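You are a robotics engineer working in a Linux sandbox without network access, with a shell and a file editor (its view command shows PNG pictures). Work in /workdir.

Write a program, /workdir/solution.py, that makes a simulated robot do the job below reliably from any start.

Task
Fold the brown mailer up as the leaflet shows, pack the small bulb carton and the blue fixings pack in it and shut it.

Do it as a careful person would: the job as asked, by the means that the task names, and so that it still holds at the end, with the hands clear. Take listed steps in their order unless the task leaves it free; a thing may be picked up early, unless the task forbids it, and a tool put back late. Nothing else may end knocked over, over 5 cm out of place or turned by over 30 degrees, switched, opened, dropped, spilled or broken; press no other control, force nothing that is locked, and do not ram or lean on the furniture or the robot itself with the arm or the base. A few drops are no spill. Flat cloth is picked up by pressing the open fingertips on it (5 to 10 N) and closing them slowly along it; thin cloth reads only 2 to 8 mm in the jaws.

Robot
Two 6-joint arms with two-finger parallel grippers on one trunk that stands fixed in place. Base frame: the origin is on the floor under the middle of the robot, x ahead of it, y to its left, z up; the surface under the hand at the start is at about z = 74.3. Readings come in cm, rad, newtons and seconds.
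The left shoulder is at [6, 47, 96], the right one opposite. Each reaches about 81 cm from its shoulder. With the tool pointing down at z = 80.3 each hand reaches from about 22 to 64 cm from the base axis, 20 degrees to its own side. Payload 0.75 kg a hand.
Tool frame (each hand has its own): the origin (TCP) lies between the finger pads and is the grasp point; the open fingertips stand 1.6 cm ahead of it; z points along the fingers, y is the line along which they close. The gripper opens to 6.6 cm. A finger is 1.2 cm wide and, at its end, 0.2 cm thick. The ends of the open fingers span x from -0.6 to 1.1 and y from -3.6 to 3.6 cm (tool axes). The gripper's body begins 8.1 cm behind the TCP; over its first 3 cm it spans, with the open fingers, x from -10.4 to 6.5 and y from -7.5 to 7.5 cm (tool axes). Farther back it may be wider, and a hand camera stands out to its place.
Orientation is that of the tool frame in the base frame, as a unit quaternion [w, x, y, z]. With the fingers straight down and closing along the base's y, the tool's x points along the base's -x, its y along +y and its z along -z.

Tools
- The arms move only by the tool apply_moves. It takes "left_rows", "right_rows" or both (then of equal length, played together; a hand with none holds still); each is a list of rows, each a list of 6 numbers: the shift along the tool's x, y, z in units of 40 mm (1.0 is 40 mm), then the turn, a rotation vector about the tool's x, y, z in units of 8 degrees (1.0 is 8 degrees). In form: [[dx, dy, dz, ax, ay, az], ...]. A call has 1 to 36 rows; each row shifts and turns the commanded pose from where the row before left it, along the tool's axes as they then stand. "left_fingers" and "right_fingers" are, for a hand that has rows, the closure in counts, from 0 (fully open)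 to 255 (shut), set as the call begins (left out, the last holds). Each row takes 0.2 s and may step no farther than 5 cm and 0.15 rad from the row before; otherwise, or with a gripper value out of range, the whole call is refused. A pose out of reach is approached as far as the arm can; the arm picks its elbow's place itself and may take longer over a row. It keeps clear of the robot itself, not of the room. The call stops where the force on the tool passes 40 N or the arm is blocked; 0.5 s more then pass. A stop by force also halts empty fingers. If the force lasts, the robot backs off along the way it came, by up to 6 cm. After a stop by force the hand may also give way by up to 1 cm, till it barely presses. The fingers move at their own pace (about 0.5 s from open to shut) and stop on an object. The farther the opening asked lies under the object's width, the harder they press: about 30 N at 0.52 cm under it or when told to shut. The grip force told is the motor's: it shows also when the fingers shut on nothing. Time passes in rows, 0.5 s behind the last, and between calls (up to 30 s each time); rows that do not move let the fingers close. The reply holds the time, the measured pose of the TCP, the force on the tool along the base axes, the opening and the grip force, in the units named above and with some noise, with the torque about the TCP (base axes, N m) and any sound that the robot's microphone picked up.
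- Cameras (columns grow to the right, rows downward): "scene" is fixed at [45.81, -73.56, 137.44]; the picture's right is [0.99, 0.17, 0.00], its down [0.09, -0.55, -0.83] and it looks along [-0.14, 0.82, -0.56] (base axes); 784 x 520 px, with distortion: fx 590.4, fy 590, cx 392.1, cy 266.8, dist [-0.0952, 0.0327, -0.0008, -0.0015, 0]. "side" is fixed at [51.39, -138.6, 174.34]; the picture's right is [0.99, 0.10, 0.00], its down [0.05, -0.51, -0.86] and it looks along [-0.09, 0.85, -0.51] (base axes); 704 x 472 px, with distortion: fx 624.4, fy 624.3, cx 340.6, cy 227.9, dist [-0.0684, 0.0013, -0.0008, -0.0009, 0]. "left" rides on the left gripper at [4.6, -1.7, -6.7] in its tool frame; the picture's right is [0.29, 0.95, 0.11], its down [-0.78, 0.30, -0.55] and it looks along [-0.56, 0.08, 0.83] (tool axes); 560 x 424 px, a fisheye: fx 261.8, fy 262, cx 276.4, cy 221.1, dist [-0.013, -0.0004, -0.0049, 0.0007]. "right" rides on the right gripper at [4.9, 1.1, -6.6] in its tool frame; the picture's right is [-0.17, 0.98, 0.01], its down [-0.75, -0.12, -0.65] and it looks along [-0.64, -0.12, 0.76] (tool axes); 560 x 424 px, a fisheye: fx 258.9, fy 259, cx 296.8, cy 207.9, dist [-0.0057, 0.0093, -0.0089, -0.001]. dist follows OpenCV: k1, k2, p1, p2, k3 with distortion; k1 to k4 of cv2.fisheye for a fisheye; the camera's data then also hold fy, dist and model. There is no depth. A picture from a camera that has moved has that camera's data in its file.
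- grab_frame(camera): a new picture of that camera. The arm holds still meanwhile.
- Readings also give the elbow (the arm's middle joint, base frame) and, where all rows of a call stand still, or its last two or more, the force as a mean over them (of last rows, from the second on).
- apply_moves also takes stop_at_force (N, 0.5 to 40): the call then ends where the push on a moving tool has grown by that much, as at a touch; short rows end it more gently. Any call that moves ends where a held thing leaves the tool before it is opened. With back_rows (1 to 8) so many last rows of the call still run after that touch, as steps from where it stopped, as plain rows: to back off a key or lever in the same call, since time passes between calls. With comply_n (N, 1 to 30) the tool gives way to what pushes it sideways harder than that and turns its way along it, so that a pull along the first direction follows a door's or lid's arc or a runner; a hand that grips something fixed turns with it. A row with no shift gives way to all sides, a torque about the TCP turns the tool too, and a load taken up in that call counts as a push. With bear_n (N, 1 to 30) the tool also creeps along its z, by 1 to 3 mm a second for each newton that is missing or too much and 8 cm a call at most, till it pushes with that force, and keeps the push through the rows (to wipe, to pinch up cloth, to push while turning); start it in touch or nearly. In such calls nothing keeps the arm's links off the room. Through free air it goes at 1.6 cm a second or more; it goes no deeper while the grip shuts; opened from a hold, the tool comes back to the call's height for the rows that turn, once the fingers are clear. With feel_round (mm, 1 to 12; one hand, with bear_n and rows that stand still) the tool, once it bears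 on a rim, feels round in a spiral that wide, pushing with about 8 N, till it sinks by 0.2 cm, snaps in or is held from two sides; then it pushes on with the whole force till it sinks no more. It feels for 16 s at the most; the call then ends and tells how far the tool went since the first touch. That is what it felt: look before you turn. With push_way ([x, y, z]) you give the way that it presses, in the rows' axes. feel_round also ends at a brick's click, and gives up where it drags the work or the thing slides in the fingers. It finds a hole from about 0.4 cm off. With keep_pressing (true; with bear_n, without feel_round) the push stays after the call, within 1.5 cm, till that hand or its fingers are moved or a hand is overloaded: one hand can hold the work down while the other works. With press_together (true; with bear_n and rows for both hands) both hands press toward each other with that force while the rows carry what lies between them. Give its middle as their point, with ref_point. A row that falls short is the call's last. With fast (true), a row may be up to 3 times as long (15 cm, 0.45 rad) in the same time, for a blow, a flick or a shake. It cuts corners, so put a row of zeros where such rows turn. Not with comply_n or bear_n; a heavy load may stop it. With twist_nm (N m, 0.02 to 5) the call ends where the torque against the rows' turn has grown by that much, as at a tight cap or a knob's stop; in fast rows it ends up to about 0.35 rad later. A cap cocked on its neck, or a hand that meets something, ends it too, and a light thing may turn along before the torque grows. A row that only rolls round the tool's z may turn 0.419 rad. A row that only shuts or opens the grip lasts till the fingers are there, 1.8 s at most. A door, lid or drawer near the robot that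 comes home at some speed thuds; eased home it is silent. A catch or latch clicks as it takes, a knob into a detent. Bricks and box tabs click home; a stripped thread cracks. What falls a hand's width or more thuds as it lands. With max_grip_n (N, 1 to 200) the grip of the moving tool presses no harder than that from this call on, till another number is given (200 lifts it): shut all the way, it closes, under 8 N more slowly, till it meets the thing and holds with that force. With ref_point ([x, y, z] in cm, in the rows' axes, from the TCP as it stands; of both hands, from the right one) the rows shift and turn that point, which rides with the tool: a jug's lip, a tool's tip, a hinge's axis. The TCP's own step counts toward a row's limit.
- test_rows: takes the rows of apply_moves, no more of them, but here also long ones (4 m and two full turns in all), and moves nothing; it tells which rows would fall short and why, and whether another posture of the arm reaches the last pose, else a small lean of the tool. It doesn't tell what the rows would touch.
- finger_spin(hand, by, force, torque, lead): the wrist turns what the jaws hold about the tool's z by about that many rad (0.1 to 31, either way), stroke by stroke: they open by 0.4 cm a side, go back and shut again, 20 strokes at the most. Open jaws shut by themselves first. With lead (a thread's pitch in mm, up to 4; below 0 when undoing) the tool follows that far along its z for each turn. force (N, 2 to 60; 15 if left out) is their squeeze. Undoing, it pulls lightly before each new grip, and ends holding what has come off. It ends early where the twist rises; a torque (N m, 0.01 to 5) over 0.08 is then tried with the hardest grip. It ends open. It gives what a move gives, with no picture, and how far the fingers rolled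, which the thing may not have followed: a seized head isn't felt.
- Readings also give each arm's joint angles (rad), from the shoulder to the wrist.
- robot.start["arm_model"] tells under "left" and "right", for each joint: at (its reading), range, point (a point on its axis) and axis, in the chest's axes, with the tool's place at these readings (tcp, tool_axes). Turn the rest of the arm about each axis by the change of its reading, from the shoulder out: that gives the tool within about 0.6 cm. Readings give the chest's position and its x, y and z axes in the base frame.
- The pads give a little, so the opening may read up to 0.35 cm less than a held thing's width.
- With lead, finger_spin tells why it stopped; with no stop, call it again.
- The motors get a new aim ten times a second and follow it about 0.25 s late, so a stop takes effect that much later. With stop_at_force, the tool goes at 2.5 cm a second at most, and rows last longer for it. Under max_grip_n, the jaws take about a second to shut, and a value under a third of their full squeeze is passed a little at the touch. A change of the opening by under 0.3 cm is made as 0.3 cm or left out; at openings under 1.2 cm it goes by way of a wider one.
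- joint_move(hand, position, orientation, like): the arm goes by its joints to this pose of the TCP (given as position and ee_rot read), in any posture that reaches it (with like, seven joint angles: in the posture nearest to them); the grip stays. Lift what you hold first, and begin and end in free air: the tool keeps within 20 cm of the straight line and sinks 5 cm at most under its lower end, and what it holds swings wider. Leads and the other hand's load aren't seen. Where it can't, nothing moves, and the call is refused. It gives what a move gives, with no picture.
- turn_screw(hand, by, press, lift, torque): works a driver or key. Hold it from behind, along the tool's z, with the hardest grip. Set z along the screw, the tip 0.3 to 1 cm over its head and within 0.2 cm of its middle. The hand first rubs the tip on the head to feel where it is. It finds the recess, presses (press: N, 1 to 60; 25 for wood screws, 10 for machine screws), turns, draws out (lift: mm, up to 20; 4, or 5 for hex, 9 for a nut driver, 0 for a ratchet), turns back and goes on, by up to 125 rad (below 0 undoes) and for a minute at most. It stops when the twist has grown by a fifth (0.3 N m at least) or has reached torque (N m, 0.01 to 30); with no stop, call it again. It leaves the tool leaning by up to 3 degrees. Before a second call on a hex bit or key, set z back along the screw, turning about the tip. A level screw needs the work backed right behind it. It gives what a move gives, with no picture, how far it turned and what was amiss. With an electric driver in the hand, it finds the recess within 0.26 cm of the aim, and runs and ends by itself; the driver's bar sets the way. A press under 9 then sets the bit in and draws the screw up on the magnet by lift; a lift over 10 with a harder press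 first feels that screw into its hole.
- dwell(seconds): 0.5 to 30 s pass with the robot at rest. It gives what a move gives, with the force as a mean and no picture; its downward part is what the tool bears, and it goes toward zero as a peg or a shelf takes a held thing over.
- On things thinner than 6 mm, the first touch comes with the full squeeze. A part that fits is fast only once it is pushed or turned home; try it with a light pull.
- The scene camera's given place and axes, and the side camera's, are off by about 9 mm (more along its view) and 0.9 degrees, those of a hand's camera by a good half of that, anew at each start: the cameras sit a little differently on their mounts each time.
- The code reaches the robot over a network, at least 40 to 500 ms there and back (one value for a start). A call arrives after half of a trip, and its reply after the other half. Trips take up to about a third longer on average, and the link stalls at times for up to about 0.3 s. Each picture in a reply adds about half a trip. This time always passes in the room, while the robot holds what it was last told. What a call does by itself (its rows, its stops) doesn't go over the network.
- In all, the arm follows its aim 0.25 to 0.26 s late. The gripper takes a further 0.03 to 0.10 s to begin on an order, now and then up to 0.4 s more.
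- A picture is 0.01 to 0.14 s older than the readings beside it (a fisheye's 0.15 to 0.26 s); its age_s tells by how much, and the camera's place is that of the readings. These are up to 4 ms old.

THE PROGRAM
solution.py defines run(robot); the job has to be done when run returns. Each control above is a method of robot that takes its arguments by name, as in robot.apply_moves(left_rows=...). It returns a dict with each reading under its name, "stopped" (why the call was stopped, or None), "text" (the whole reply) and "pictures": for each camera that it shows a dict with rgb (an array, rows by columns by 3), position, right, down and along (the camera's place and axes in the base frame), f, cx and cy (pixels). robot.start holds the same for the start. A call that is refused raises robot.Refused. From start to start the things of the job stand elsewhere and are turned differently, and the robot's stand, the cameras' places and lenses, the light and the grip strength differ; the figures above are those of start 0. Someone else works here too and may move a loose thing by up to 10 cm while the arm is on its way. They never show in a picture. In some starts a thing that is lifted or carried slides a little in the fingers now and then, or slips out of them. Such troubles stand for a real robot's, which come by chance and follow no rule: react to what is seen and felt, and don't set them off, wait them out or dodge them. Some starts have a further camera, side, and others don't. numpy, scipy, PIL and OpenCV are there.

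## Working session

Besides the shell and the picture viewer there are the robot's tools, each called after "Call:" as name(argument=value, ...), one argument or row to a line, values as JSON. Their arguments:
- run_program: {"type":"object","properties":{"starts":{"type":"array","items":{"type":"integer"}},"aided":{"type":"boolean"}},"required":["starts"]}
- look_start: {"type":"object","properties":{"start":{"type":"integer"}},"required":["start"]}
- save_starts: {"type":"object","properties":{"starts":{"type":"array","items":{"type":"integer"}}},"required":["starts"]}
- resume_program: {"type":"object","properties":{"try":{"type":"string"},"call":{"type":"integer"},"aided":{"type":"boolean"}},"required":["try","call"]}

Start 0 reads:
time: 0.0
left_position: [34.87, 22.92, 99.56]
left_ee_rot: [-0.006, 0.001, 1.0, 0.005]
left_contact_force: [-0.7, -0.3, 0.0]
left_torque: [0.02, 0.01, 0.0]
left_opening: 6.6
left_finger_force: 0.0
left_joint angles: [0.695, 0.084, 0.0, 1.682, 0.002, 1.391, 0.691]
left_elbow: [12.49, 41.59, 125.41]
right_position: [33.08, -12.05, 101.29]
right_ee_rot: [-0.004, -0.003, 1.0, -0.006]
right_contact_force: [0.8, -0.4, -0.6]
right_torque: [-0.06, 0.0, -0.01]
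right_opening: 6.6
right_finger_force: 0.1
right_joint angles: [0.911, 0.302, 0.0, 1.325, 0.0, 1.532, 0.906]
right_elbow: [14.9, -35.49, 122.9]
chest position: [-0.02, 0.01, 96.02]
chest axes: [[1.0, 0.0001, 0.0], [-0.0001, 1.0, 0.0], [0.0, 0.0, 1.0]]
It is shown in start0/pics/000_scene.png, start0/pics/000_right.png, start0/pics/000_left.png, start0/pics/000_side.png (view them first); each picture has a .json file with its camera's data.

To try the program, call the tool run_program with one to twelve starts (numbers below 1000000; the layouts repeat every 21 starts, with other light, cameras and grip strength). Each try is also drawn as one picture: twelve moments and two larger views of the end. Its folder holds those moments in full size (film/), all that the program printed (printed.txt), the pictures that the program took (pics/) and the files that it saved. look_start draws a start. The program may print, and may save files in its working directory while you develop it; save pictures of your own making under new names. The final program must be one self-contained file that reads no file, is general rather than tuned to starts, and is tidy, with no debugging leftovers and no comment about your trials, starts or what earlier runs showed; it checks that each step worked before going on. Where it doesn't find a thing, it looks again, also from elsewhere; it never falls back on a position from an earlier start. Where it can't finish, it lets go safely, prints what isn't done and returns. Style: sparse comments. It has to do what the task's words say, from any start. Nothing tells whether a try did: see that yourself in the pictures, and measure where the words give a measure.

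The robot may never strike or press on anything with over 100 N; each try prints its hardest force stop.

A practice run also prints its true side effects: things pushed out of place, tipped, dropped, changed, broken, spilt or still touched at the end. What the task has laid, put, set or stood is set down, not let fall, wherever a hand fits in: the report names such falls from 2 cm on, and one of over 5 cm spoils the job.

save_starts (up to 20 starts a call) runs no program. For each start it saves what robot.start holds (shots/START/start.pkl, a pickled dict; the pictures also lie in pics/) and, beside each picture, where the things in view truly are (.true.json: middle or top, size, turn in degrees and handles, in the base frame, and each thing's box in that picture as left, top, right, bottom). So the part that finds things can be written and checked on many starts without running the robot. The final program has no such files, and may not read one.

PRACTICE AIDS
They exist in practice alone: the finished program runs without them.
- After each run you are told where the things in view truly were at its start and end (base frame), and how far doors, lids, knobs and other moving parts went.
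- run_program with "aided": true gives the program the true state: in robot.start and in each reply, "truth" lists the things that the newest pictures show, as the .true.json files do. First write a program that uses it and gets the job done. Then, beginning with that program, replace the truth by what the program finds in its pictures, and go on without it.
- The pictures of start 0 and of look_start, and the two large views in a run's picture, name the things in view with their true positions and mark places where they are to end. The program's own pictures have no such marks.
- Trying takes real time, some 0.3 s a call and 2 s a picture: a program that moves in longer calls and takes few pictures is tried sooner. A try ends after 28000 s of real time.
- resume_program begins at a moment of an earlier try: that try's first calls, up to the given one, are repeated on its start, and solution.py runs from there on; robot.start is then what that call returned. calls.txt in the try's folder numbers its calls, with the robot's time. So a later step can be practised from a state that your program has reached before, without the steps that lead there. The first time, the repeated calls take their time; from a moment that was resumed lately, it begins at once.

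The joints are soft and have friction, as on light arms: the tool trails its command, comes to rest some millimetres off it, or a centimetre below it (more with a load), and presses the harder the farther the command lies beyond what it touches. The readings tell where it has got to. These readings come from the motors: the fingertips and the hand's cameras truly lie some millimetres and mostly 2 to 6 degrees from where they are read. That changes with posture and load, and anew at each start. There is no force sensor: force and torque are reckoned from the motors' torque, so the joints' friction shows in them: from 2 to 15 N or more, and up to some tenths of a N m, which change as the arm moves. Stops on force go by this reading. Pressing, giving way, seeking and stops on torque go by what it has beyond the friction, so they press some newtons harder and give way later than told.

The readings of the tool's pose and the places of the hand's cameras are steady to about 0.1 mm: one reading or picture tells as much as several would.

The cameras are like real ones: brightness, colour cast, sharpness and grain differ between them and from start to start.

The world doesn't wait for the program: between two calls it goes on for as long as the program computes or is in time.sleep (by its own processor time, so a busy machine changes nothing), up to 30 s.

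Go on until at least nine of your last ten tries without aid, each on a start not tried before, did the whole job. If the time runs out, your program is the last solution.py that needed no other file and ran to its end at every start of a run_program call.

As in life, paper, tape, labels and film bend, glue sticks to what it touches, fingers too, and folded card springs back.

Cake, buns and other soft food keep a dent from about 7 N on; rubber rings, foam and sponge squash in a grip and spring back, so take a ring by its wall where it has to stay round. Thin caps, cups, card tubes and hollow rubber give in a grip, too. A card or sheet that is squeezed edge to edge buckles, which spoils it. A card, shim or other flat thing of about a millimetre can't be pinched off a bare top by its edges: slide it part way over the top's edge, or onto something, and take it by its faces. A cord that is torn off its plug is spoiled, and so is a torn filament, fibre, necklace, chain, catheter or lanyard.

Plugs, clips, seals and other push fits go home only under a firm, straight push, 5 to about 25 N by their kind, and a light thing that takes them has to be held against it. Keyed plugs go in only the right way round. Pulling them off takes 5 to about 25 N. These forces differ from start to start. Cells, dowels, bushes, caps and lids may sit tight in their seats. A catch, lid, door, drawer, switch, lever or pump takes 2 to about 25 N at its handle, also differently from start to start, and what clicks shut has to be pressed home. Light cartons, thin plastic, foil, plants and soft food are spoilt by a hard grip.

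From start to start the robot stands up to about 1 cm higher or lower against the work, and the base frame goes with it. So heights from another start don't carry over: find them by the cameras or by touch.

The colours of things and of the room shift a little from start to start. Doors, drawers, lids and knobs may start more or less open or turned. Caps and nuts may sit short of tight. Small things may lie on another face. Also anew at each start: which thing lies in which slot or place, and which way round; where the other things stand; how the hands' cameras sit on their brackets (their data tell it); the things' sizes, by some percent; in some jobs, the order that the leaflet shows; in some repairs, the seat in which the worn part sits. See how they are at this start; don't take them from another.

```bash
cd /workdir; ls -laR . | head -50; cat start0/pics/*.json; nproc; free -g; python3 -c "import cv2, scipy, numpy; print(cv2.__version__, scipy.__version__, numpy.__version__)"; pip list 2>/dev/null
```

```text
.:
total 16
drwxr-xr-x  4 agent agent 4096 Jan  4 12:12 .
drwxr-xr-x 22 root  root  4096 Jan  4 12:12 ..
drwxr-xr-x  2 agent agent 4096 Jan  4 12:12 pics
drwxr-xr-x  3 agent agent 4096 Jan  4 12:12 start0

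./pics:
total 8
drwxr-xr-x 2 agent agent 4096 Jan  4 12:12 .
drwxr-xr-x 4 agent agent 4096 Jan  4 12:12 ..

./start0:
total 12
drwxr-xr-x 3 agent agent 4096 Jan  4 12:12 .
drwxr-xr-x 4 agent agent 4096 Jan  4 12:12 ..
drwxr-xr-x 2 agent agent 4096 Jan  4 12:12 pics

./start0/pics:
total 1680
drwxr-xr-x 2 agent agent   4096 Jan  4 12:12 .
drwxr-xr-x 3 agent agent   4096 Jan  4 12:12 ..
-rw-r--r-- 1 agent agent    273 Jan  1  1970 000_left.json
-rw-r--r-- 1 agent agent 350814 Jan  1  1970 000_left.png
-rw-r--r-- 1 agent agent    275 Jan  1  1970 000_right.json
-rw-r--r-- 1 agent agent 320307 Jan  1  1970 000_right.png
-rw-r--r-- 1 agent agent    276 Jan  1  1970 000_scene.json
-rw-r--r-- 1 agent agent 601485 Jan  1  1970 000_scene.png
-rw-r--r-- 1 agent agent    276 Jan  1  1970 000_side.json
-rw-r--r-- 1 agent agent 415951 Jan  1  1970 000_side.png
{"position": [30.4, 21.13, 106.33], "right": [-0.2922, 0.9512, -0.0996], "down": [0.7843, 0.2979, 0.5441], "along": [0.5471, 0.0809, -0.8331], "f": 261.8, "cx": 276.4, "cy": 221.1, "fy": 262.0, "dist": [-0.013, -0.0004, -0.0049, 0.0007], "model": "fisheye", "age_s": 0.211}{"position": [28.09, -10.82, 107.99], "right": [0.1683, 0.9854, -0.0259], "down": [0.7553, -0.112, 0.6457], "along": [0.6335, -0.1283, -0.7631], "f": 258.9, "cx": 296.8, "cy": 207.9, "fy": 259.0, "dist": [-0.0057, 0.0093, -0.0089, -0.001], "model": "fisheye", "age_s": 0.171}{"position": [45.81, -73.56, 137.44], "right": [0.9859, 0.1674, 0.0], "down": [0.0933, -0.5497, -0.8301], "along": [-0.1389, 0.8184, -0.5576], "f": 590.4, "cx": 392.1, "cy": 266.8, "fy": 590.0, "dist": [-0.0952, 0.0327, -0.0008, -0.0015, 0], "model": "radial", "age_s": 0.095}{"position": [51.39, -138.6, 174.34], "right": [0.9948, 0.1023, 0.0], "down": [0.0526, -0.5112, -0.8578], "along": [-0.0877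, 0.8533, -0.5139], "f": 624.4, "cx": 340.6, "cy": 227.9, "fy": 624.3, "dist": [-0.0684, 0.0013, -0.0008, -0.0009, 0], "model": "radial", "age_s": 0.092}2
               total        used        free      shared  buff/cache   available
Mem:               3           0           3           0           0           3
Swap:              0           0           0
4.12.0 1.16.1 2.3.5
```

View /workdir/start0/pics/000_scene.png

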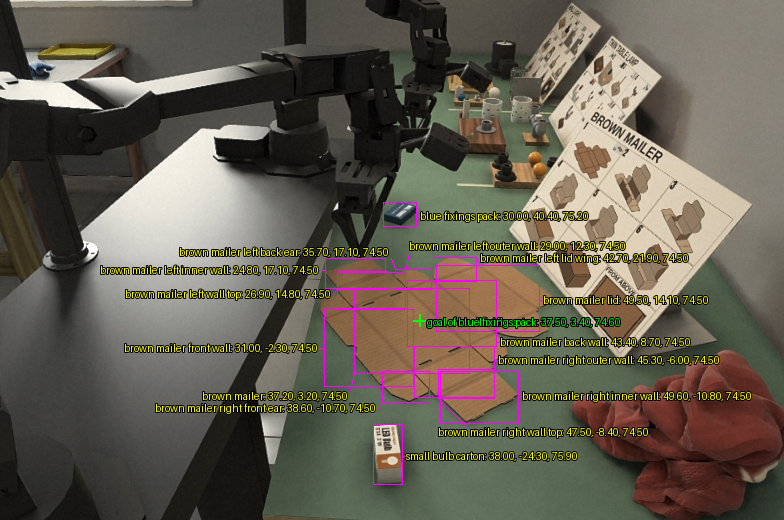

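View /workdir/start0/pics/000_right.png

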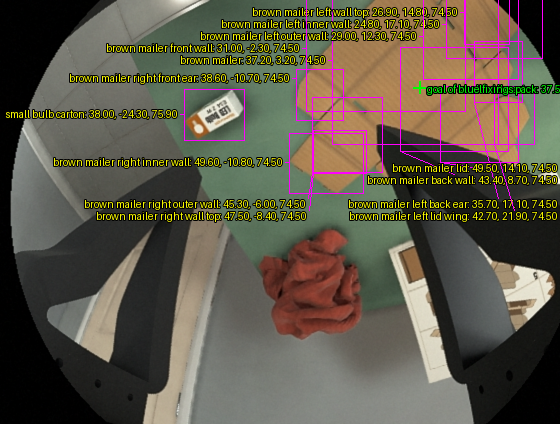

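View /workdir/start0/pics/000_left.png

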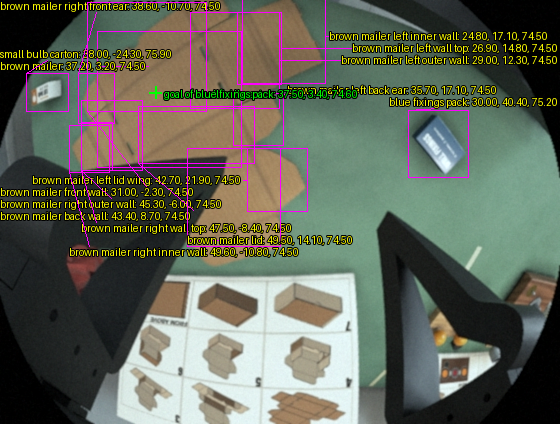

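View /workdir/start0/pics/000_side.png

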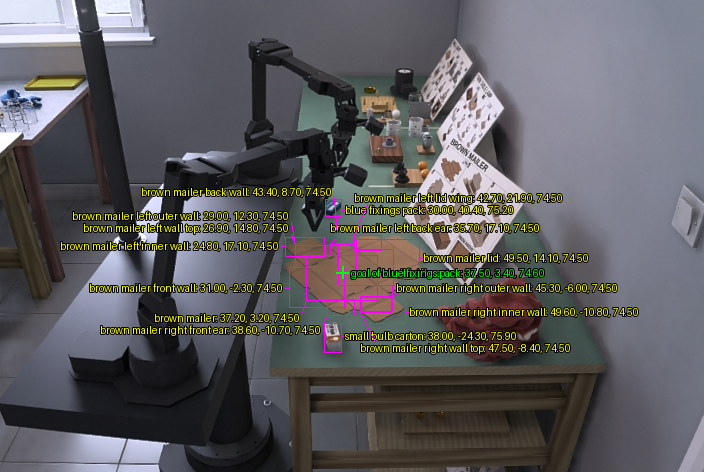

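Call:
save_starts(
  starts=[0,1,2,3,4,5,6,7,8,9,10,11,12,13,14,15,16,17,18,19],
)

```text
shots/0: start.pkl, pics/000_scene.true.json, pics/000_right.true.json, pics/000_left.true.json, pics/000_side.true.json
shots/1: start.pkl, pics/000_scene.true.json, pics/000_right.true.json, pics/000_left.true.json, pics/000_side.true.json
shots/2: start.pkl, pics/000_scene.true.json, pics/000_right.true.json, pics/000_left.true.json, pics/000_side.true.json
shots/3: start.pkl, pics/000_scene.true.json, pics/000_right.true.json, pics/000_left.true.json, pics/000_side.true.json
shots/4: start.pkl, pics/000_scene.true.json, pics/000_right.true.json, pics/000_left.true.json, pics/000_side.true.json
shots/5: start.pkl, pics/000_scene.true.json, pics/000_right.true.json, pics/000_left.true.json, pics/000_side.true.json
shots/6: start.pkl, pics/000_scene.true.json, pics/000_right.true.json, pics/000_left.true.json, pics/000_side.true.json
shots/7: start.pkl, pics/000_scene.true.json, pics/000_right.true.json, pics/000_left.true.json, pics/000_side.true.json
shots/8: start.pkl, pics/000_scene.true.json, pics/000_right.true.json, pics/000_left.true.json, pics/000_side.true.json
shots/9: start.pkl, pics/000_scene.true.json, pics/000_right.true.json, pics/000_left.true.json, pics/000_side.true.json
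shots/10: start.pkl, pics/000_scene.true.json, pics/000_right.true.json, pics/000_left.true.json, pics/000_side.true.json
shots/11: start.pkl, pics/000_scene.true.json, pics/000_right.true.json, pics/000_left.true.json, pics/000_side.true.json
shots/12: start.pkl, pics/000_scene.true.json, pics/000_right.true.json, pics/000_left.true.json, pics/000_side.true.json
shots/13: start.pkl, pics/000_scene.true.json, pics/000_right.true.json, pics/000_left.true.json, pics/000_side.true.json
shots/14: start.pkl, pics/000_scene.true.json, pics/000_right.true.json, pics/000_left.true.json, pics/000_side.true.json
shots/15: start.pkl, pics/000_scene.true.json, pics/000_right.true.json, pics/000_left.true.json, pics/000_side.true.json
shots/16: start.pkl, pics/000_scene.true.json, pics/000_right.true.json, pics/000_left.true.json, pics/000_side.true.json
shots/17: start.pkl, pics/000_scene.true.json, pics/000_right.true.json, pics/000_left.true.json, pics/000_side.true.json
shots/18: start.pkl, pics/000_scene.true.json, pics/000_right.true.json, pics/000_left.true.json, pics/000_side.true.json
shots/19: start.pkl, pics/000_scene.true.json, pics/000_right.true.json, pics/000_left.true.json, pics/000_side.true.json
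```

```bash
cd /workdir; ls -R shots/0; cat shots/0/pics/000_scene.true.json; echo; python3 -c "
import pickle
d=pickle.load(open('shots/0/start.pkl','rb'))
for k,v in d.items():
    if k=='pictures':
        for c,p in v.items(): print(c,{a:(b if a!='rgb' else b.shape) for a,b in p.items()})
    else: print(k,v)
"
```

```text
shots/0:
pics
start.pkl

shots/0/pics:
000_left.json
000_left.png
000_left.true.json
000_right.json
000_right.png
000_right.true.json
000_scene.json
000_scene.png
000_scene.true.json
000_side.json
000_side.png
000_side.true.json
{"time_s": 0.0, "things": [{"name": "brown mailer", "centre": [37.2, 3.2, 74.5], "size": [18.6, 10.8, 0.3], "yaw": -48.0, "tilt": 0, "foot_top_z": [74.3, 74.6], "box": [354, 288, 469, 373]}, {"name": "small bulb carton", "centre": [38.0, -24.3, 75.9], "size": [6.9, 3.1, 3.1], "yaw": -74.0, "tilt": 0, "foot_top_z": [74.3, 77.4], "box": [373, 424, 402, 484]}, {"name": "brown mailer inside", "top": [37.5, 3.4, 74.6], "size": [14.2, 8.1], "yaw": -48.0}, {"name": "blue fixings pack", "centre": [30.0, 40.4, 75.2], "size": [6.9, 4.4, 1.7], "yaw": -111.0, "tilt": 0, "foot_top_z": [74.3, 76.1], "box": [383, 202, 416, 226]}, {"name": "brown mailer left back ear", "centre": [35.7, 17.1, 74.5], "handles": [[34.2, 18.2, 74.5]], "moves": "turns", "axis": [0.75, 0.66, 0.0], "pivot": [37.5, 15.5, 74.5], "now": 0.0, "shut_open": [90.0, 0.0], "box": [395, 269, 431, 289]}, {"name": "brown mailer left lid wing", "centre": [42.7, 21.9, 74.5], "handles": [[42.2, 24.1, 74.5]], "moves": "turns", "axis": [0.75, 0.66, 0.0], "pivot": [43.9, 20.1, 74.5], "now": 0.0, "shut_open": [90.0, 0.0], "box": [433, 257, 476, 281]}, {"name": "brown mailer right front ear", "centre": [38.6, -10.7, 74.5], "handles": [[40.1, -11.8, 74.5]], "moves": "turns", "axis":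 [-0.75, -0.66, 0.0], "pivot": [36.9, -9.1, 74.5], "now": -0.0, "shut_open": [90.0, 0.0], "box": [382, 371, 429, 402]}, {"name": "brown mailer left wall top", "centre": [26.9, 14.8, 74.5], "moves": "turns", "axis": [0.75, 0.66, 0.0], "pivot": [27.1, 14.5, 74.5], "now": 0.0, "shut_open": [90.0, 0.0], "box": [337, 271, 387, 289]}, {"name": "brown mailer left inner wall", "centre": [24.8, 17.1, 74.5], "handles": [[23.4, 18.7, 74.5]], "moves": "turns", "axis": [0.75, 0.66, 0.0], "pivot": [26.7, 15.0, 74.5], "now": 0.0, "shut_open": [90.0, 0.0], "box": [325, 258, 385, 288]}, {"name": "brown mailer left outer wall", "centre": [29.0, 12.3, 74.5], "moves": "turns", "axis": [0.75, 0.66, 0.0], "pivot": [31.0, 10.2, 74.5], "now": -0.0, "shut_open": [90.0, 0.0], "box": [337, 272, 405, 308]}, {"name": "brown mailer front wall", "centre": [31.0, -2.3, 74.5], "moves": "turns", "axis": [-0.66, 0.75, 0.0], "pivot": [33.1, -0.4, 74.5], "now": 0.0, "shut_open": [90.0, 0.0], "box": [324, 309, 413, 386]}, {"name": "brown mailer right outer wall", "centre": [45.3, -6.0, 74.5], "moves": "turns", "axis": [-0.75, -0.66, 0.0], "pivot": [43.4, -3.8, 74.5], "now": -0.0, "shut_open": [90.0, 0.0], "box": [414, 346, 494, 397]}, {"name": "brown mailer back wall", "centre": [43.4, 8.7, 74.5], "moves": "turns", "axis": [0.66, -0.75, 0.0], "pivot": [41.2, 6.8, 74.5], "now": -0.0, "shut_open": [90.0, 0.0], "box": [407, 280, 496, 346]}, {"name": "brown mailer right wall top", "centre": [47.5, -8.4, 74.5], "moves": "turns", "axis": [-0.75, -0.66, 0.0], "pivot": [47.2, -8.1, 74.5], "now": 0.0, "shut_open": [90.0, 0.0], "box": [438, 369, 494, 398]}, {"name": "brown mailer lid", "centre": [49.5, 14.1, 74.5], "moves": "turns", "axis": [0.66, -0.75, 0.0], "pivot": [45.6, 10.6, 74.5], "now": -0.0, "shut_open": [90.0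, 0.0], "box": [436, 265, 539, 331]}, {"name": "brown mailer right inner wall", "centre": [49.6, -10.8, 74.5], "handles": [[51.0, -12.3, 74.5]], "moves": "turns", "axis": [-0.75, -0.66, 0.0], "pivot": [47.7, -8.6, 74.5], "now": 0.0, "shut_open": [90.0, 0.0], "box": [440, 371, 518, 423]}]}
stopped None
text time: 0.0
left_position: [34.87, 22.92, 99.56]
left_ee_rot: [-0.006, 0.001, 1.0, 0.005]
left_contact_force: [-0.7, -0.3, 0.0]
left_torque: [0.02, 0.01, 0.0]
left_opening: 6.6
left_finger_force: 0.0
left_joint angles: [0.695, 0.084, 0.0, 1.682, 0.002, 1.391, 0.691]
left_elbow: [12.49, 41.59, 125.41]
right_position: [33.08, -12.05, 101.29]
right_ee_rot: [-0.004, -0.003, 1.0, -0.006]
right_contact_force: [0.8, -0.4, -0.6]
right_torque: [-0.06, 0.0, -0.01]
right_opening: 6.6
right_finger_force: 0.1
right_joint angles: [0.911, 0.302, 0.0, 1.325, 0.0, 1.532, 0.906]
right_elbow: [14.9, -35.49, 122.9]
chest position: [-0.02, 0.01, 96.02]
chest axes: [[1.0, 0.0001, 0.0], [-0.0001, 1.0, 0.0], [0.0, 0.0, 1.0]]
time 0.0
left_position [34.87, 22.92, 99.56]
left_ee_rot [-0.006, 0.001, 1.0, 0.005]
left_contact_force [-0.7, -0.3, 0.0]
left_torque [0.02, 0.01, 0.0]
left_opening 6.6
left_finger_force 0.0
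left_joint angles [0.695, 0.084, 0.0, 1.682, 0.002, 1.391, 0.691]
left_elbow [12.49, 41.59, 125.41]
right_position [33.08, -12.05, 101.29]
right_ee_rot [-0.004, -0.003, 1.0, -0.006]
right_contact_force [0.8, -0.4, -0.6]
right_torque [-0.06, 0.0, -0.01]
right_opening 6.6
right_finger_force 0.1
right_joint angles [0.911, 0.302, 0.0, 1.325, 0.0, 1.532, 0.906]
right_elbow [14.9, -35.49, 122.9]
chest position [-0.02, 0.01, 96.02]
chest axes [[1.0, 0.0001, 0.0], [-0.0001, 1.0, 0.0], [0.0, 0.0, 1.0]]
scene {'position': array([ 45.81, -73.56, 137.44]), 'right': array([0.9859, 0.1674, 0.    ]), 'down': array([ 0.0933, -0.5497, -0.8301]), 'along': array([-0.1389,  0.8184, -0.5576]), 'f': 590.4, 'cx': 392.1, 'cy': 266.8, 'fy': 590.0, 'dist': array([-0.0952,  0.0327, -0.0008, -0.0015,  0.    ]), 'model': 'radial', 'age_s': 0.095, 'rgb': (520, 784, 3)}
right {'position': array([ 28.09, -10.82, 107.99]), 'right': array([ 0.1683,  0.9854, -0.0259]), 'down': array([ 0.7553, -0.112 ,  0.6457]), 'along': array([ 0.6335, -0.1283, -0.7631]), 'f': 258.9, 'cx': 296.8, 'cy': 207.9, 'fy': 259.0, 'dist': array([-0.0057,  0.0093, -0.0089, -0.001 ]), 'model': 'fisheye', 'age_s': 0.171, 'rgb': (424, 560, 3)}
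left {'position': array([ 30.4 ,  21.13, 106.33]), 'right': array([-0.2922,  0.9512, -0.0996]), 'down': array([0.7843, 0.2979, 0.5441]), 'along': array([ 0.5471,  0.0809, -0.8331]), 'f': 261.8, 'cx': 276.4, 'cy': 221.1, 'fy': 262.0, 'dist': array([-0.013 , -0.0004, -0.0049,  0.0007]), 'model': 'fisheye', 'age_s': 0.211, 'rgb': (424, 560, 3)}
side {'position': array([  51.39, -138.6 ,  174.34]), 'right': array([0.9948, 0.1023, 0.    ]), 'down': array([ 0.0526, -0.5112, -0.8578]), 'along': array([-0.0877,  0.8533, -0.5139]), 'f': 624.4, 'cx': 340.6, 'cy': 227.9, 'fy': 624.3, 'dist': array([-0.0684,  0.0013, -0.0008, -0.0009,  0.    ]), 'model': 'radial', 'age_s': 0.092, 'rgb': (472, 704, 3)}
arm_model {'left': {'at': [0.69429, 0.08465, 0.0, 1.68197, 0.00175, 1.39033, 0.69167], 'range': [[-3.05433, 3.05433], [-1.81514, 1.22173], [0.0, 0.0], [0.03491, 3.10669], [-3.05433, 3.05433], [-1.8326, 2.19911], [-3.05433, 3.05433]], 'point': [[6.0, 47.0, -4.8], [6.0, 47.0, 0.0], [6.0, 47.0, 0.0], [12.51, 41.58, 29.39], [27.58, 29.03, 25.5], [35.12, 22.75, 23.56], [34.99, 22.84, 13.08]], 'axis': [[0.0, 0.0, -1.0], [0.6399, 0.7685, 0.0], [0.0, 0.0, 0.0], [0.6399, 0.7685, 0.0], [-0.7538, 0.6277, 0.1944], [0.6396, 0.7687, -0.0016], [0.0127, -0.0084, 0.9999]], 'slides': [False, False, False, False, False, False, False], 'tcp': [34.88, 22.92, 3.58], 'tool_axes': [[-0.9999, 0.0015, 0.0119], [0.0016, 1.0, 0.0084], [-0.0119, 0.0084, -0.9999]]}, 'right': {'at': [0.91141, 0.30124, 0.0, 1.32383, 0.00052, 1.53257, 0.90513], 'range': [[-3.05433, 3.05433], [-1.81514, 1.22173], [0.0, 0.0], [0.03491, 3.10669], [-3.05433, 3.05433], [-1.8326, 2.19911], [-3.05433, 3.05433]], 'point': [[6.0, -47.0, -4.81], [6.0, -47.0, 0.0], [6.0, -47.0, 0.0], [14.94, -35.47, 26.88], [27.17, -19.69, 25.8], [33.29, -11.79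, 25.25], [33.18, -11.93, 14.78]], 'axis': [[0.0, 0.0, 1.0], [-0.7903, 0.6127, 0.0], [0.0, 0.0, 0.0], [-0.7903, 0.6127, 0.0], [0.6118, 0.7892, -0.0543], [-0.7903, 0.6127, 0.0005], [-0.0103, -0.0125, -0.9999]], 'slides': [False, False, False, False, False, False, False], 'tcp': [33.09, -12.04, 5.28], 'tool_axes': [[-0.9999, -0.0053, 0.0096], [-0.0054, 0.9999, -0.0124], [-0.0095, -0.0125, -0.9999]]}}
```

```bash
cd /workdir; mkdir -p tmp; python3 -c "
import pickle,cv2,numpy as np
ims=[]
for s in range(20):
    d=pickle.load(open(f'shots/{s}/start.pkl','rb'))
    im=d['pictures']['scene']['rgb'][:,:,::-1].copy()
    print(s,im.shape,d['pictures']['scene']['position'],d['left_position'],d['right_position'],d['chest position'], list(d['pictures']))
    im=cv2.resize(im,(490,325),interpolation=cv2.INTER_AREA)
    cv2.putText(im,str(s),(5,25),0,1,(0,255,255),2)
    ims.append(im)
cv2.imwrite('tmp/m.png',np.vstack([np.hstack(ims[i*4:i*4+4]) for i in range(5)]))
"
```

```text
0 (520, 784, 3) [ 45.81 -73.56 137.44] [34.87, 22.92, 99.56] [33.08, -12.05, 101.29] [-0.02, 0.01, 96.02] ['scene', 'right', 'left', 'side']
1 (520, 784, 3) [ 20.69  66.65 137.13] [33.58, 10.73, 97.41] [35.27, -22.34, 104.61] [0.01, 0.01, 96.0] ['scene', 'right', 'left', 'side']
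2 (520, 784, 3) [-27.62  38.42 184.55] [33.73, 10.36, 100.24] [35.5, -21.94, 99.25] [-0.0, -0.01, 96.01] ['scene', 'right', 'left', 'side']
3 (520, 784, 3) [-11.68 -76.47 188.75] [34.48, 7.03, 102.48] [42.97, -33.67, 99.5] [0.02, -0.0, 96.01] ['scene', 'right', 'left', 'side']
4 (520, 784, 3) [ -7.7  114.4  211.23] [31.54, 16.01, 106.87] [34.51, -6.92, 97.35] [0.0, 0.02, 96.0] ['scene', 'right', 'left', 'side']
5 (520, 784, 3) [ 20.5  107.78 154.99] [32.64, 13.45, 100.49] [38.37, -22.23, 103.58] [0.0, -0.01, 96.01] ['scene', 'right', 'left', 'side']
6 (520, 784, 3) [ 17.68  80.13 138.71] [35.55, 21.83, 98.43] [28.1, -6.33, 106.31] [0.0, -0.0, 96.0] ['scene', 'right', 'left', 'side']
7 (520, 784, 3) [ 33.18 -87.91 134.51] [32.49, 13.75, 104.12] [37.07, -19.07, 102.04] [0.01, -0.02, 96.0] ['scene', 'right', 'left', 'side']
8 (520, 784, 3) [ 19.07  75.01 140.67] [43.74, 31.58, 102.89] [35.17, -1.93, 97.74] [-0.0, 0.01, 96.01] ['scene', 'right', 'left', 'side']
9 (520, 784, 3) [-14.86  41.91 159.51] [44.63, 36.4, 102.49] [34.6, -6.63, 99.16] [-0.0, -0.0, 96.02] ['scene', 'right', 'left', 'side']
10 (520, 784, 3) [ 16.81 -78.54 132.65] [34.43, 7.43, 99.16] [34.3, -23.82, 101.95] [0.0, 0.01, 96.0] ['scene', 'right', 'left', 'side']
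11 (520, 784, 3) [ -20.53 -102.99  154.1 ] [35.09, 2.37, 96.15] [43.82, -38.83, 105.96] [0.0, 0.0, 96.0] ['scene', 'right', 'left', 'side']
12 (520, 784, 3) [ -0.69 -76.76 185.63] [28.48, 4.57, 105.78] [45.0, -33.54, 101.59] [0.01, 0.01, 95.99] ['scene', 'right', 'left', 'side']
13 (520, 784, 3) [ 49.12 -76.74 159.14] [28.84, 0.79, 105.58] [33.36, -25.18, 105.77] [-0.0, -0.0, 96.01] ['scene', 'right', 'left', 'side']
14 (520, 784, 3) [ 35.24 -81.41 139.4 ] [34.83, 5.18, 101.25] [44.01, -27.73, 100.0] [-0.01, -0.02, 96.0] ['scene', 'right', 'left', 'side']
15 (520, 784, 3) [ 64.05  69.61 178.65] [34.98, 4.1, 99.93] [39.68, -32.23, 105.1] [-0.03, -0.0, 96.01] ['scene', 'right', 'left', 'side']
16 (520, 784, 3) [-29.02 122.38 176.73] [32.38, 13.97, 100.24] [36.91, -19.37, 100.95] [0.0, 0.01, 95.99] ['scene', 'right', 'left', 'side']
17 (520, 784, 3) [-24.87  36.87 135.4 ] [33.74, 10.42, 103.2] [40.65, -21.69, 98.32] [0.01, 0.01, 95.99] ['scene', 'right', 'left', 'side']
18 (520, 784, 3) [ 25.37 -71.52 151.67] [27.57, 8.26, 104.82] [30.96, -16.97, 106.75] [0.0, 0.02, 95.99] ['scene', 'right', 'left', 'side']
19 (520, 784, 3) [ 40.31 -76.08 135.37] [37.28, 18.7, 101.36] [33.12, -11.98, 101.84] [0.01, 0.0, 95.99] ['scene', 'right', 'left', 'side']
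```

View /workdir/tmp/m.png

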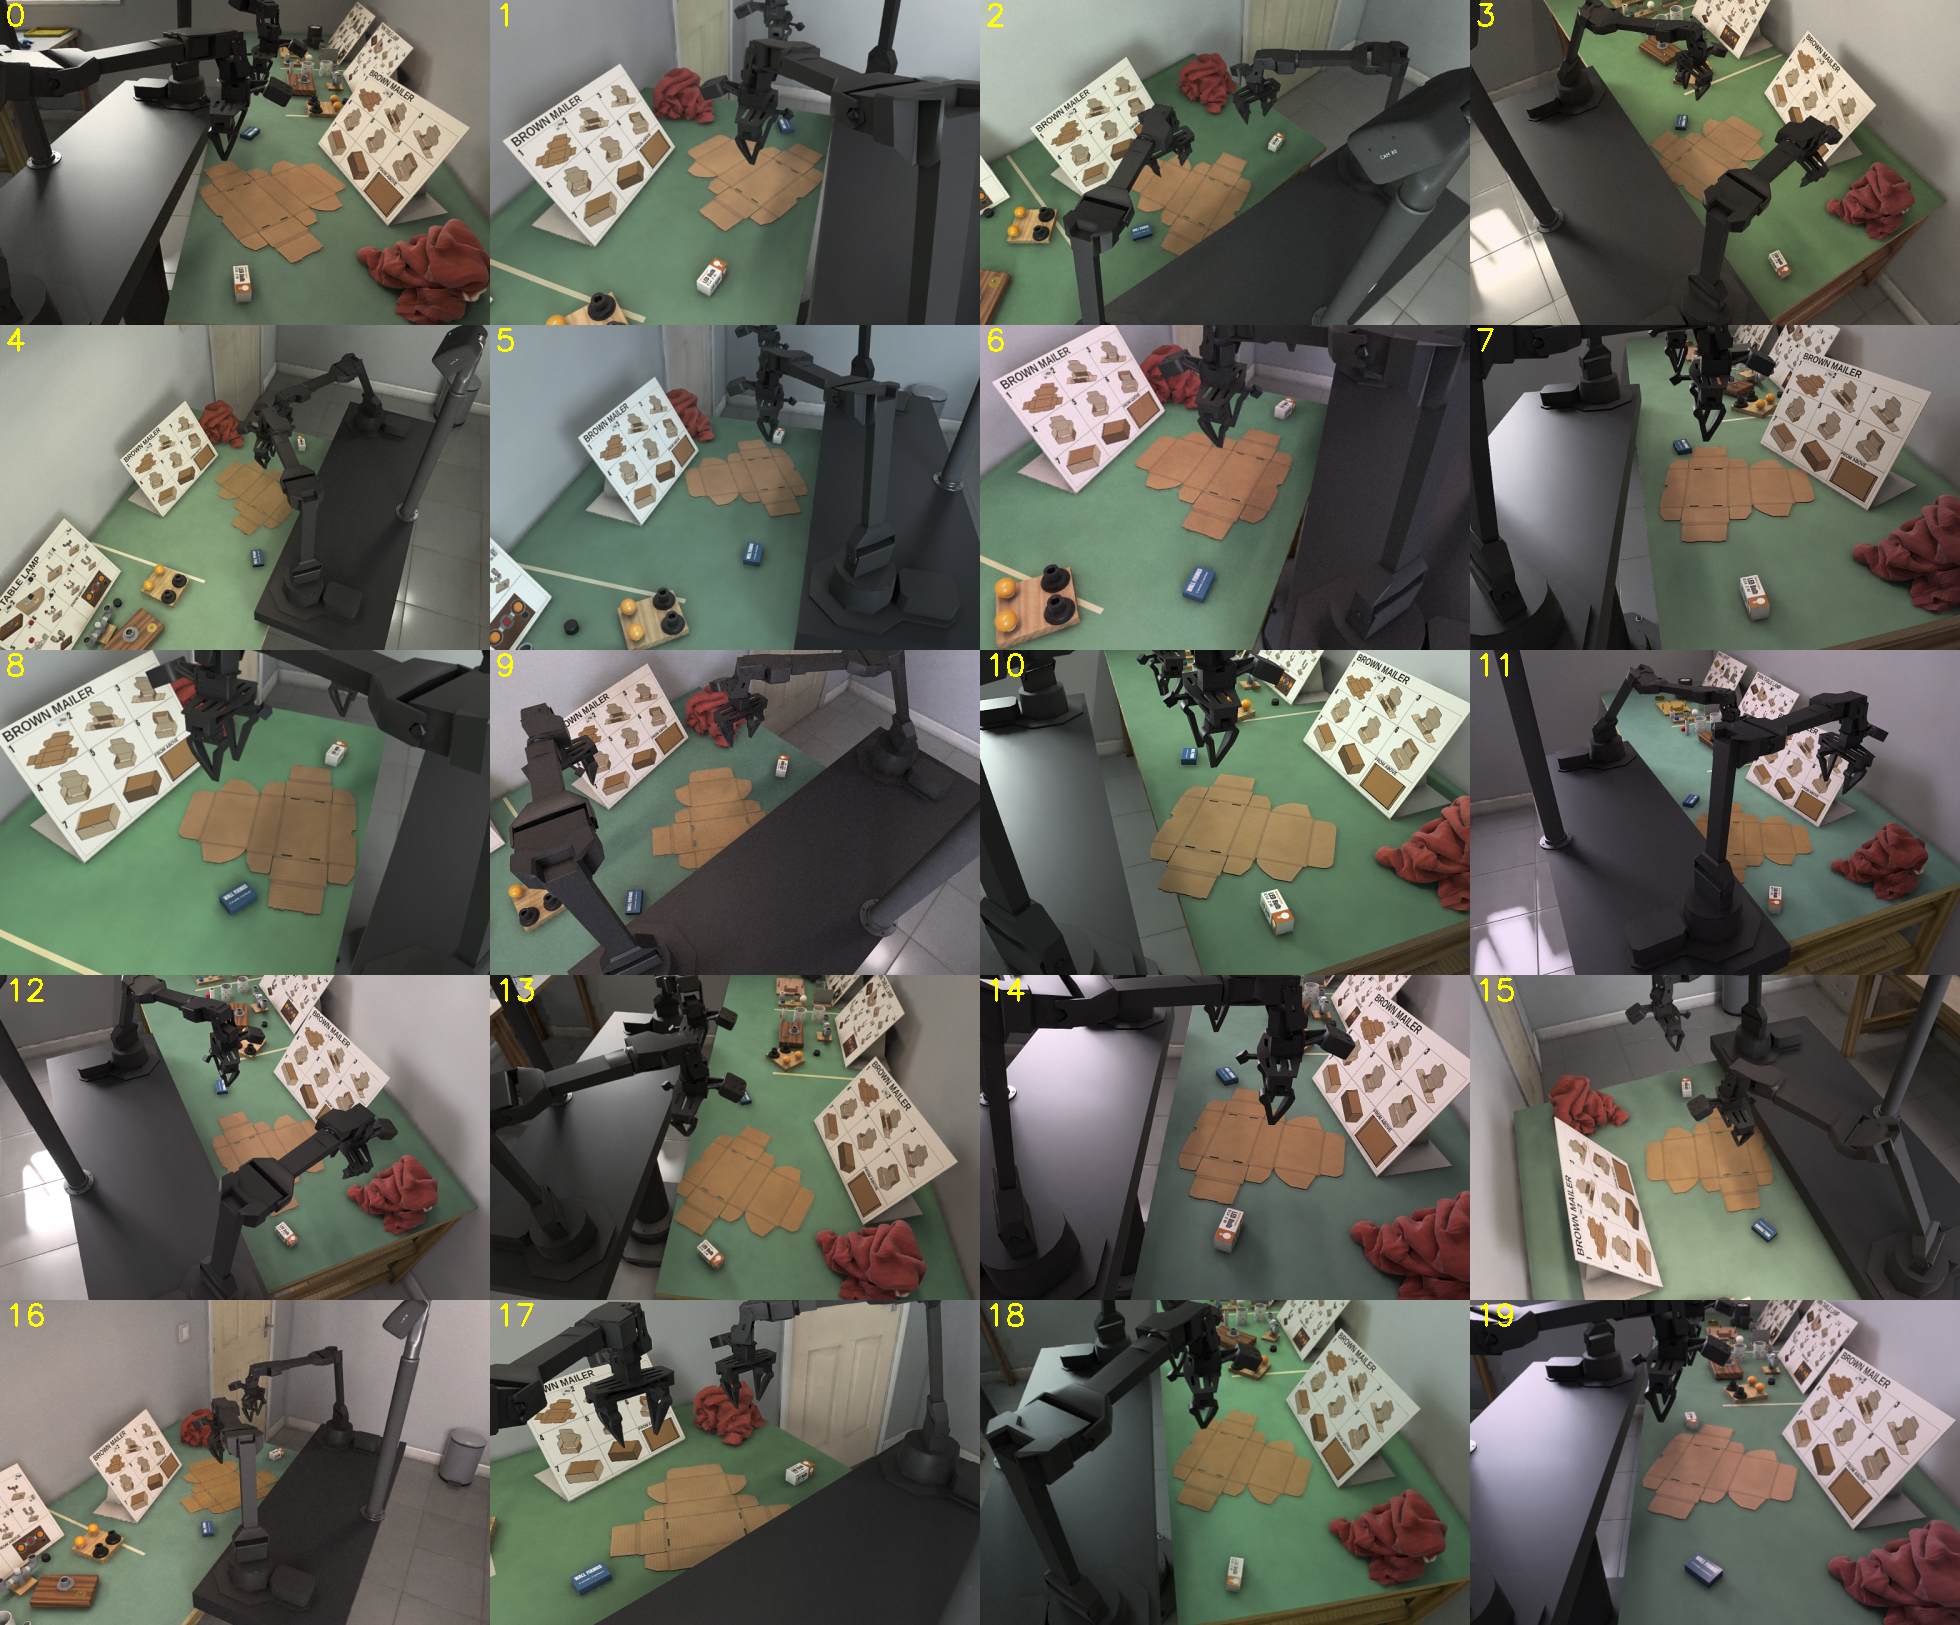

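```bash
cd /workdir; cat > tmp/tr.py <<'E'
import json,glob,numpy as np
def truth(s):
    T={}
    for f in glob.glob(f'shots/{s}/pics/*.true.json'):
        for t in json.load(open(f))['things']: T[t['name']]=t
    return T
if __name__=='__main__':
  names=set()
  for s in range(20):
    T=truth(s); names|=set(T)
    print(s,*[(T[n]['centre'],T[n]['size'],T[n]['yaw'],T[n]['foot_top_z']) if n in T else None for n in ['brown mailer','small bulb carton','blue fixings pack']])
  print(names)
  for n,t in truth(8).items(): print(t)
E
python3 tmp/tr.py
python3 -c "
import pickle,cv2,numpy as np
d=pickle.load(open(f'shots/8/start.pkl','rb'))
im=d['pictures']['scene']['rgb'][:,:,::-1].copy()
cv2.imwrite('tmp/a.png',cv2.resize(im,None,fx=2.4,fy=2.4,interpolation=cv2.INTER_CUBIC))
"
```

```text
0 ([37.2, 3.2, 74.5], [18.6, 10.8, 0.3], -48.0, [74.3, 74.6]) ([38.0, -24.3, 75.9], [6.9, 3.1, 3.1], -74.0, [74.3, 77.4]) ([30.0, 40.4, 75.2], [6.9, 4.4, 1.7], -111.0, [74.3, 76.1])
1 ([33.2, -7.7, 74.0], [18.6, 10.8, 0.3], -118.0, [73.9, 74.2]) ([37.5, 26.9, 75.4], [6.8, 3.0, 3.0], -104.0, [73.9, 76.9]) ([33.0, -37.2, 74.8], [6.9, 4.4, 1.8], -67.0, [73.9, 75.7])
2 ([33.3, -1.0, 73.2], [18.6, 10.8, 0.3], -65.0, [73.1, 73.4]) ([38.0, -36.3, 74.7], [7.0, 3.1, 3.1], -70.0, [73.1, 76.2]) ([36.0, 22.6, 74.0], [6.1, 3.9, 1.9], -109.0, [73.1, 75.0])
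3 ([31.9, -2.1, 75.1], [18.6, 10.8, 0.3], -72.0, [75.0, 75.3]) ([31.9, -45.7, 76.6], [7.3, 3.2, 3.2], -97.0, [75.0, 78.2]) ([35.9, 19.9, 76.0], [6.4, 4.1, 1.9], -127.0, [75.0, 76.9])
4 ([33.4, 5.5, 73.5], [18.6, 10.8, 0.3], -104.0, [73.4, 73.7]) ([32.8, -30.3, 75.0], [7.4, 3.3, 3.3], -64.0, [73.4, 76.7]) ([26.9, 36.2, 74.3], [6.6, 4.2, 1.8], -59.0, [73.4, 75.2])
5 ([34.5, -4.0, 73.8], [18.6, 10.8, 0.3], -64.0, [73.6, 73.9]) ([33.3, -27.8, 75.1], [6.7, 3.0, 3.0], -94.0, [73.6, 76.6]) ([31.2, 33.7, 74.5], [6.7, 4.3, 1.8], -89.0, [73.6, 75.4])
6 ([36.0, 5.0, 74.0], [18.6, 10.8, 0.3], -97.0, [73.9, 74.2]) ([30.2, -29.1, 75.6], [7.6, 3.4, 3.4], -107.0, [73.9, 77.3]) ([34.4, 39.0, 74.8], [6.5, 4.1, 1.7], -94.0, [73.9, 75.6])
7 ([37.5, 1.9, 74.7], [18.6, 10.8, 0.3], -97.0, [74.6, 74.9]) ([43.1, -37.7, 76.2], [7.4, 3.3, 3.3], -83.0, [74.6, 77.9]) ([31.7, 23.7, 75.5], [6.7, 4.3, 1.7], -77.0, [74.6, 76.3])
8 ([36.7, 12.2, 73.4], [18.6, 10.8, 0.3], -73.0, [73.3, 73.6]) ([38.6, -15.2, 74.9], [7.2, 3.2, 3.2], -94.0, [73.3, 76.5]) ([40.7, 35.4, 74.2], [6.1, 3.9, 1.9], -117.0, [73.3, 75.1])
9 ([26.9, 7.7, 73.3], [18.6, 10.8, 0.3], -122.0, [73.2, 73.5]) ([32.7, -26.1, 74.8], [7.6, 3.4, 3.4], -56.0, [73.2, 76.5]) ([25.6, 40.4, 74.1], [6.5, 4.1, 1.9], -38.0, [73.2, 75.1])
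10 ([39.5, -8.8, 74.0], [18.6, 10.8, 0.3], -125.0, [73.9, 74.2]) ([41.4, -37.2, 75.5], [7.2, 3.2, 3.2], -92.0, [73.9, 77.1]) ([42.4, 22.3, 74.8], [6.6, 4.2, 1.9], -110.0, [73.9, 75.8])
11 ([30.1, -8.8, 73.3], [18.6, 10.8, 0.3], -118.0, [73.1, 73.4]) ([27.6, -40.5, 74.7], [7.0, 3.1, 3.1], -124.0, [73.1, 76.3]) ([28.1, 16.6, 74.0], [6.3, 4.0, 1.8], -138.0, [73.1, 74.9])
12 ([34.0, -6.4, 74.1], [18.6, 10.8, 0.3], -88.0, [73.9, 74.2]) ([31.1, -35.5, 75.4], [6.7, 3.0, 3.0], -76.0, [73.9, 76.9]) ([35.5, 29.2, 74.8], [6.5, 4.2, 1.7], -104.0, [73.9, 75.6])
13 ([40.1, -15.9, 73.7], [18.6, 10.8, 0.3], -113.0, [73.5, 73.8]) ([39.7, -43.0, 75.1], [7.1, 3.2, 3.2], -37.0, [73.5, 76.7]) ([41.2, 19.9, 74.4], [6.4, 4.1, 1.8], -65.0, [73.5, 75.3])
14 ([38.6, -6.1, 74.7], [18.6, 10.8, 0.3], -106.0, [74.5, 74.8]) ([36.7, -35.5, 76.2], [7.6, 3.4, 3.4], -110.0, [74.5, 77.9]) ([36.9, 21.5, 75.5], [7.1, 4.5, 1.9], -67.0, [74.5, 76.4])
15 ([29.0, -9.9, 74.9], [18.6, 10.8, 0.3], -103.0, [74.7, 75.0]) ([33.2, -43.1, 76.3], [7.2, 3.2, 3.2], -105.0, [74.7, 77.9]) ([31.3, 19.5, 75.7], [6.1, 3.9, 1.9], -66.0, [74.7, 76.6])
16 ([36.9, 1.2, 74.7], [18.6, 10.8, 0.3], -121.0, [74.6, 74.9]) ([30.5, -33.1, 76.1], [7.0, 3.1, 3.1], -113.0, [74.6, 77.7]) ([32.7, 27.4, 75.5], [6.6, 4.2, 1.8], -53.0, [74.6, 76.4])
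17 ([33.1, -2.1, 73.6], [18.6, 10.8, 0.3], -119.0, [73.5, 73.8]) ([33.2, -34.0, 75.2], [7.7, 3.4, 3.4], -90.0, [73.5, 76.9]) ([35.7, 24.7, 74.3], [6.9, 4.4, 1.7], -91.0, [73.5, 75.2])
18 ([38.1, 1.8, 74.5], [18.6, 10.8, 0.3], -121.0, [74.4, 74.7]) ([35.0, -38.1, 75.9], [6.9, 3.1, 3.1], -108.0, [74.4, 77.5]) ([34.7, 27.7, 75.3], [6.6, 4.2, 1.7], -113.0, [74.4, 76.1])
19 ([38.5, 7.6, 74.2], [18.6, 10.8, 0.3], -109.0, [74.0, 74.3]) ([36.5, 29.1, 75.5], [6.7, 3.0, 3.0], -77.0, [74.0, 77.0]) ([40.3, -28.8, 74.9], [6.5, 4.1, 1.8], -42.0, [74.0, 75.9])
{'brown mailer left back ear', 'brown mailer inside', 'brown mailer back wall', 'small bulb carton', 'brown mailer left lid wing', 'brown mailer left outer wall', 'brown mailer right lid wing', 'brown mailer right outer wall', 'brown mailer tuck flap', 'brown mailer right front ear', 'brown mailer left front ear', 'brown mailer', 'red work t-shirt', 'brown mailer right inner wall', 'brown mailer lid', 'brown mailer left inner wall', 'blue fixings pack', 'brown mailer front wall', 'brown mailer right wall top', 'brown mailer right back ear', 'amber bulb', 'brown mailer left wall top'}
{'name': 'brown mailer', 'centre': [36.7, 12.2, 73.4], 'size': [18.6, 10.8, 0.3], 'yaw': -73.0, 'tilt': 0, 'foot_top_z': [73.3, 73.6], 'box': [5, -45, 189, 96]}
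{'name': 'small bulb carton', 'centre': [38.6, -15.2, 74.9], 'size': [7.2, 3.2, 3.2], 'yaw': -94.0, 'tilt': 0, 'foot_top_z': [73.3, 76.5]}
{'name': 'brown mailer inside', 'top': [37.0, 12.3, 73.6], 'size': [14.2, 8.1], 'yaw': -73.0}
{'name': 'blue fixings pack', 'centre': [40.7, 35.4, 74.2], 'size': [6.1, 3.9, 1.9], 'yaw': -117.0, 'tilt': 0, 'foot_top_z': [73.3, 75.1], 'box': [235, 38, 293, 89]}
{'name': 'brown mailer right front ear', 'centre': [32.1, -1.0, 73.4], 'handles': [[33.0, -2.6, 73.4]], 'moves': 'turns', 'axis': [-0.96, -0.29, 0.0], 'pivot': [31.2, 1.2, 73.4], 'now': -0.0, 'shut_open': [90.0, 0.0], 'box': [12, -33, 62, 24]}
{'name': 'brown mailer right outer wall', 'centre': [40.2, 0.5, 73.4], 'moves': 'turns', 'axis': [-0.96, -0.29, 0.0], 'pivot': [39.3, 3.3, 73.4], 'now': -0.0, 'shut_open': [90.0, 0.0], 'box': [-19, -15, 85, 110]}
{'name': 'brown mailer right wall top', 'centre': [41.1, -2.6, 73.4], 'moves': 'turns', 'axis': [-0.96, -0.29, 0.0], 'pivot': [41.0, -2.3, 73.4], 'now': 0.0, 'shut_open': [90.0, 0.0], 'box': [-18, 2, 55, 108]}
{'name': 'brown mailer right inner wall', 'centre': [42.0, -5.7, 73.4], 'handles': [[42.6, -7.6, 73.4]], 'moves': 'turns', 'axis': [-0.96, -0.29, 0.0], 'pivot': [41.2, -2.9, 73.4], 'now': 0.0, 'shut_open': [90.0, 0.0], 'box': [-18, 7, 51, 108]}
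{'name': 'brown mailer front wall', 'centre': [28.7, 9.9, 73.4], 'moves': 'turns', 'axis': [-0.29, 0.96, 0.0], 'pivot': [31.5, 10.7, 73.4], 'now': 0.0, 'shut_open': [90.0, 0.0], 'box': [13, -73, 174, 24]}
{'name': 'brown mailer right back ear', 'centre': [47.7, 3.7, 73.4], 'handles': [[47.9, 1.8, 73.4]], 'moves': 'turns', 'axis': [-0.96, -0.29, 0.0], 'pivot': [47.3, 6.0, 73.4], 'now': 0.0, 'shut_open': [90.0, 0.0], 'box': [22, 71, 70, 122]}
{'name': 'brown mailer left back ear', 'centre': [41.2, 25.4, 73.4], 'handles': [[40.3, 27.1, 73.4]], 'moves': 'turns', 'axis': [0.96, 0.29, 0.0], 'pivot': [42.1, 23.2, 73.4], 'now': 0.0, 'shut_open': [90.0, 0.0], 'box': [160, 32, 211, 79]}
{'name': 'brown mailer left lid wing', 'centre': [49.5, 26.8, 73.4], 'handles': [[50.0, 29.1, 73.4]], 'moves': 'turns', 'axis': [0.96, 0.29, 0.0], 'pivot': [49.9, 24.7, 73.4], 'now': 0.0, 'shut_open': [90.0, 0.0], 'box': [161, 79, 214, 147]}
{'name': 'brown mailer back wall', 'centre': [44.6, 14.6, 73.4], 'moves': 'turns', 'axis': [0.29, -0.96, 0.0], 'pivot': [41.8, 13.8, 73.4], 'now': -0.0, 'shut_open': [90.0, 0.0], 'box': [41, 35, 180, 117]}
{'name': 'brown mailer left wall top', 'centre': [32.2, 27.1, 73.4], 'moves': 'turns', 'axis': [0.96, 0.29, 0.0], 'pivot': [32.3, 26.7, 73.4], 'now': 0.0, 'shut_open': [90.0, 0.0], 'box': [192, -47, 228, 29]}
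{'name': 'brown mailer left inner wall', 'centre': [31.3, 30.1, 73.4], 'handles': [[30.7, 32.1, 73.4]], 'moves': 'turns', 'axis': [0.96, 0.29, 0.0], 'pivot': [32.1, 27.4, 73.4], 'now': 0.0, 'shut_open': [90.0, 0.0], 'box': [199, -48, 265, 29]}
{'name': 'brown mailer left outer wall', 'centre': [33.1, 24.0, 73.4], 'moves': 'turns', 'axis': [0.96, 0.29, 0.0], 'pivot': [34.0, 21.2, 73.4], 'now': -0.0, 'shut_open': [90.0, 0.0], 'box': [133, -50, 226, 45]}
```

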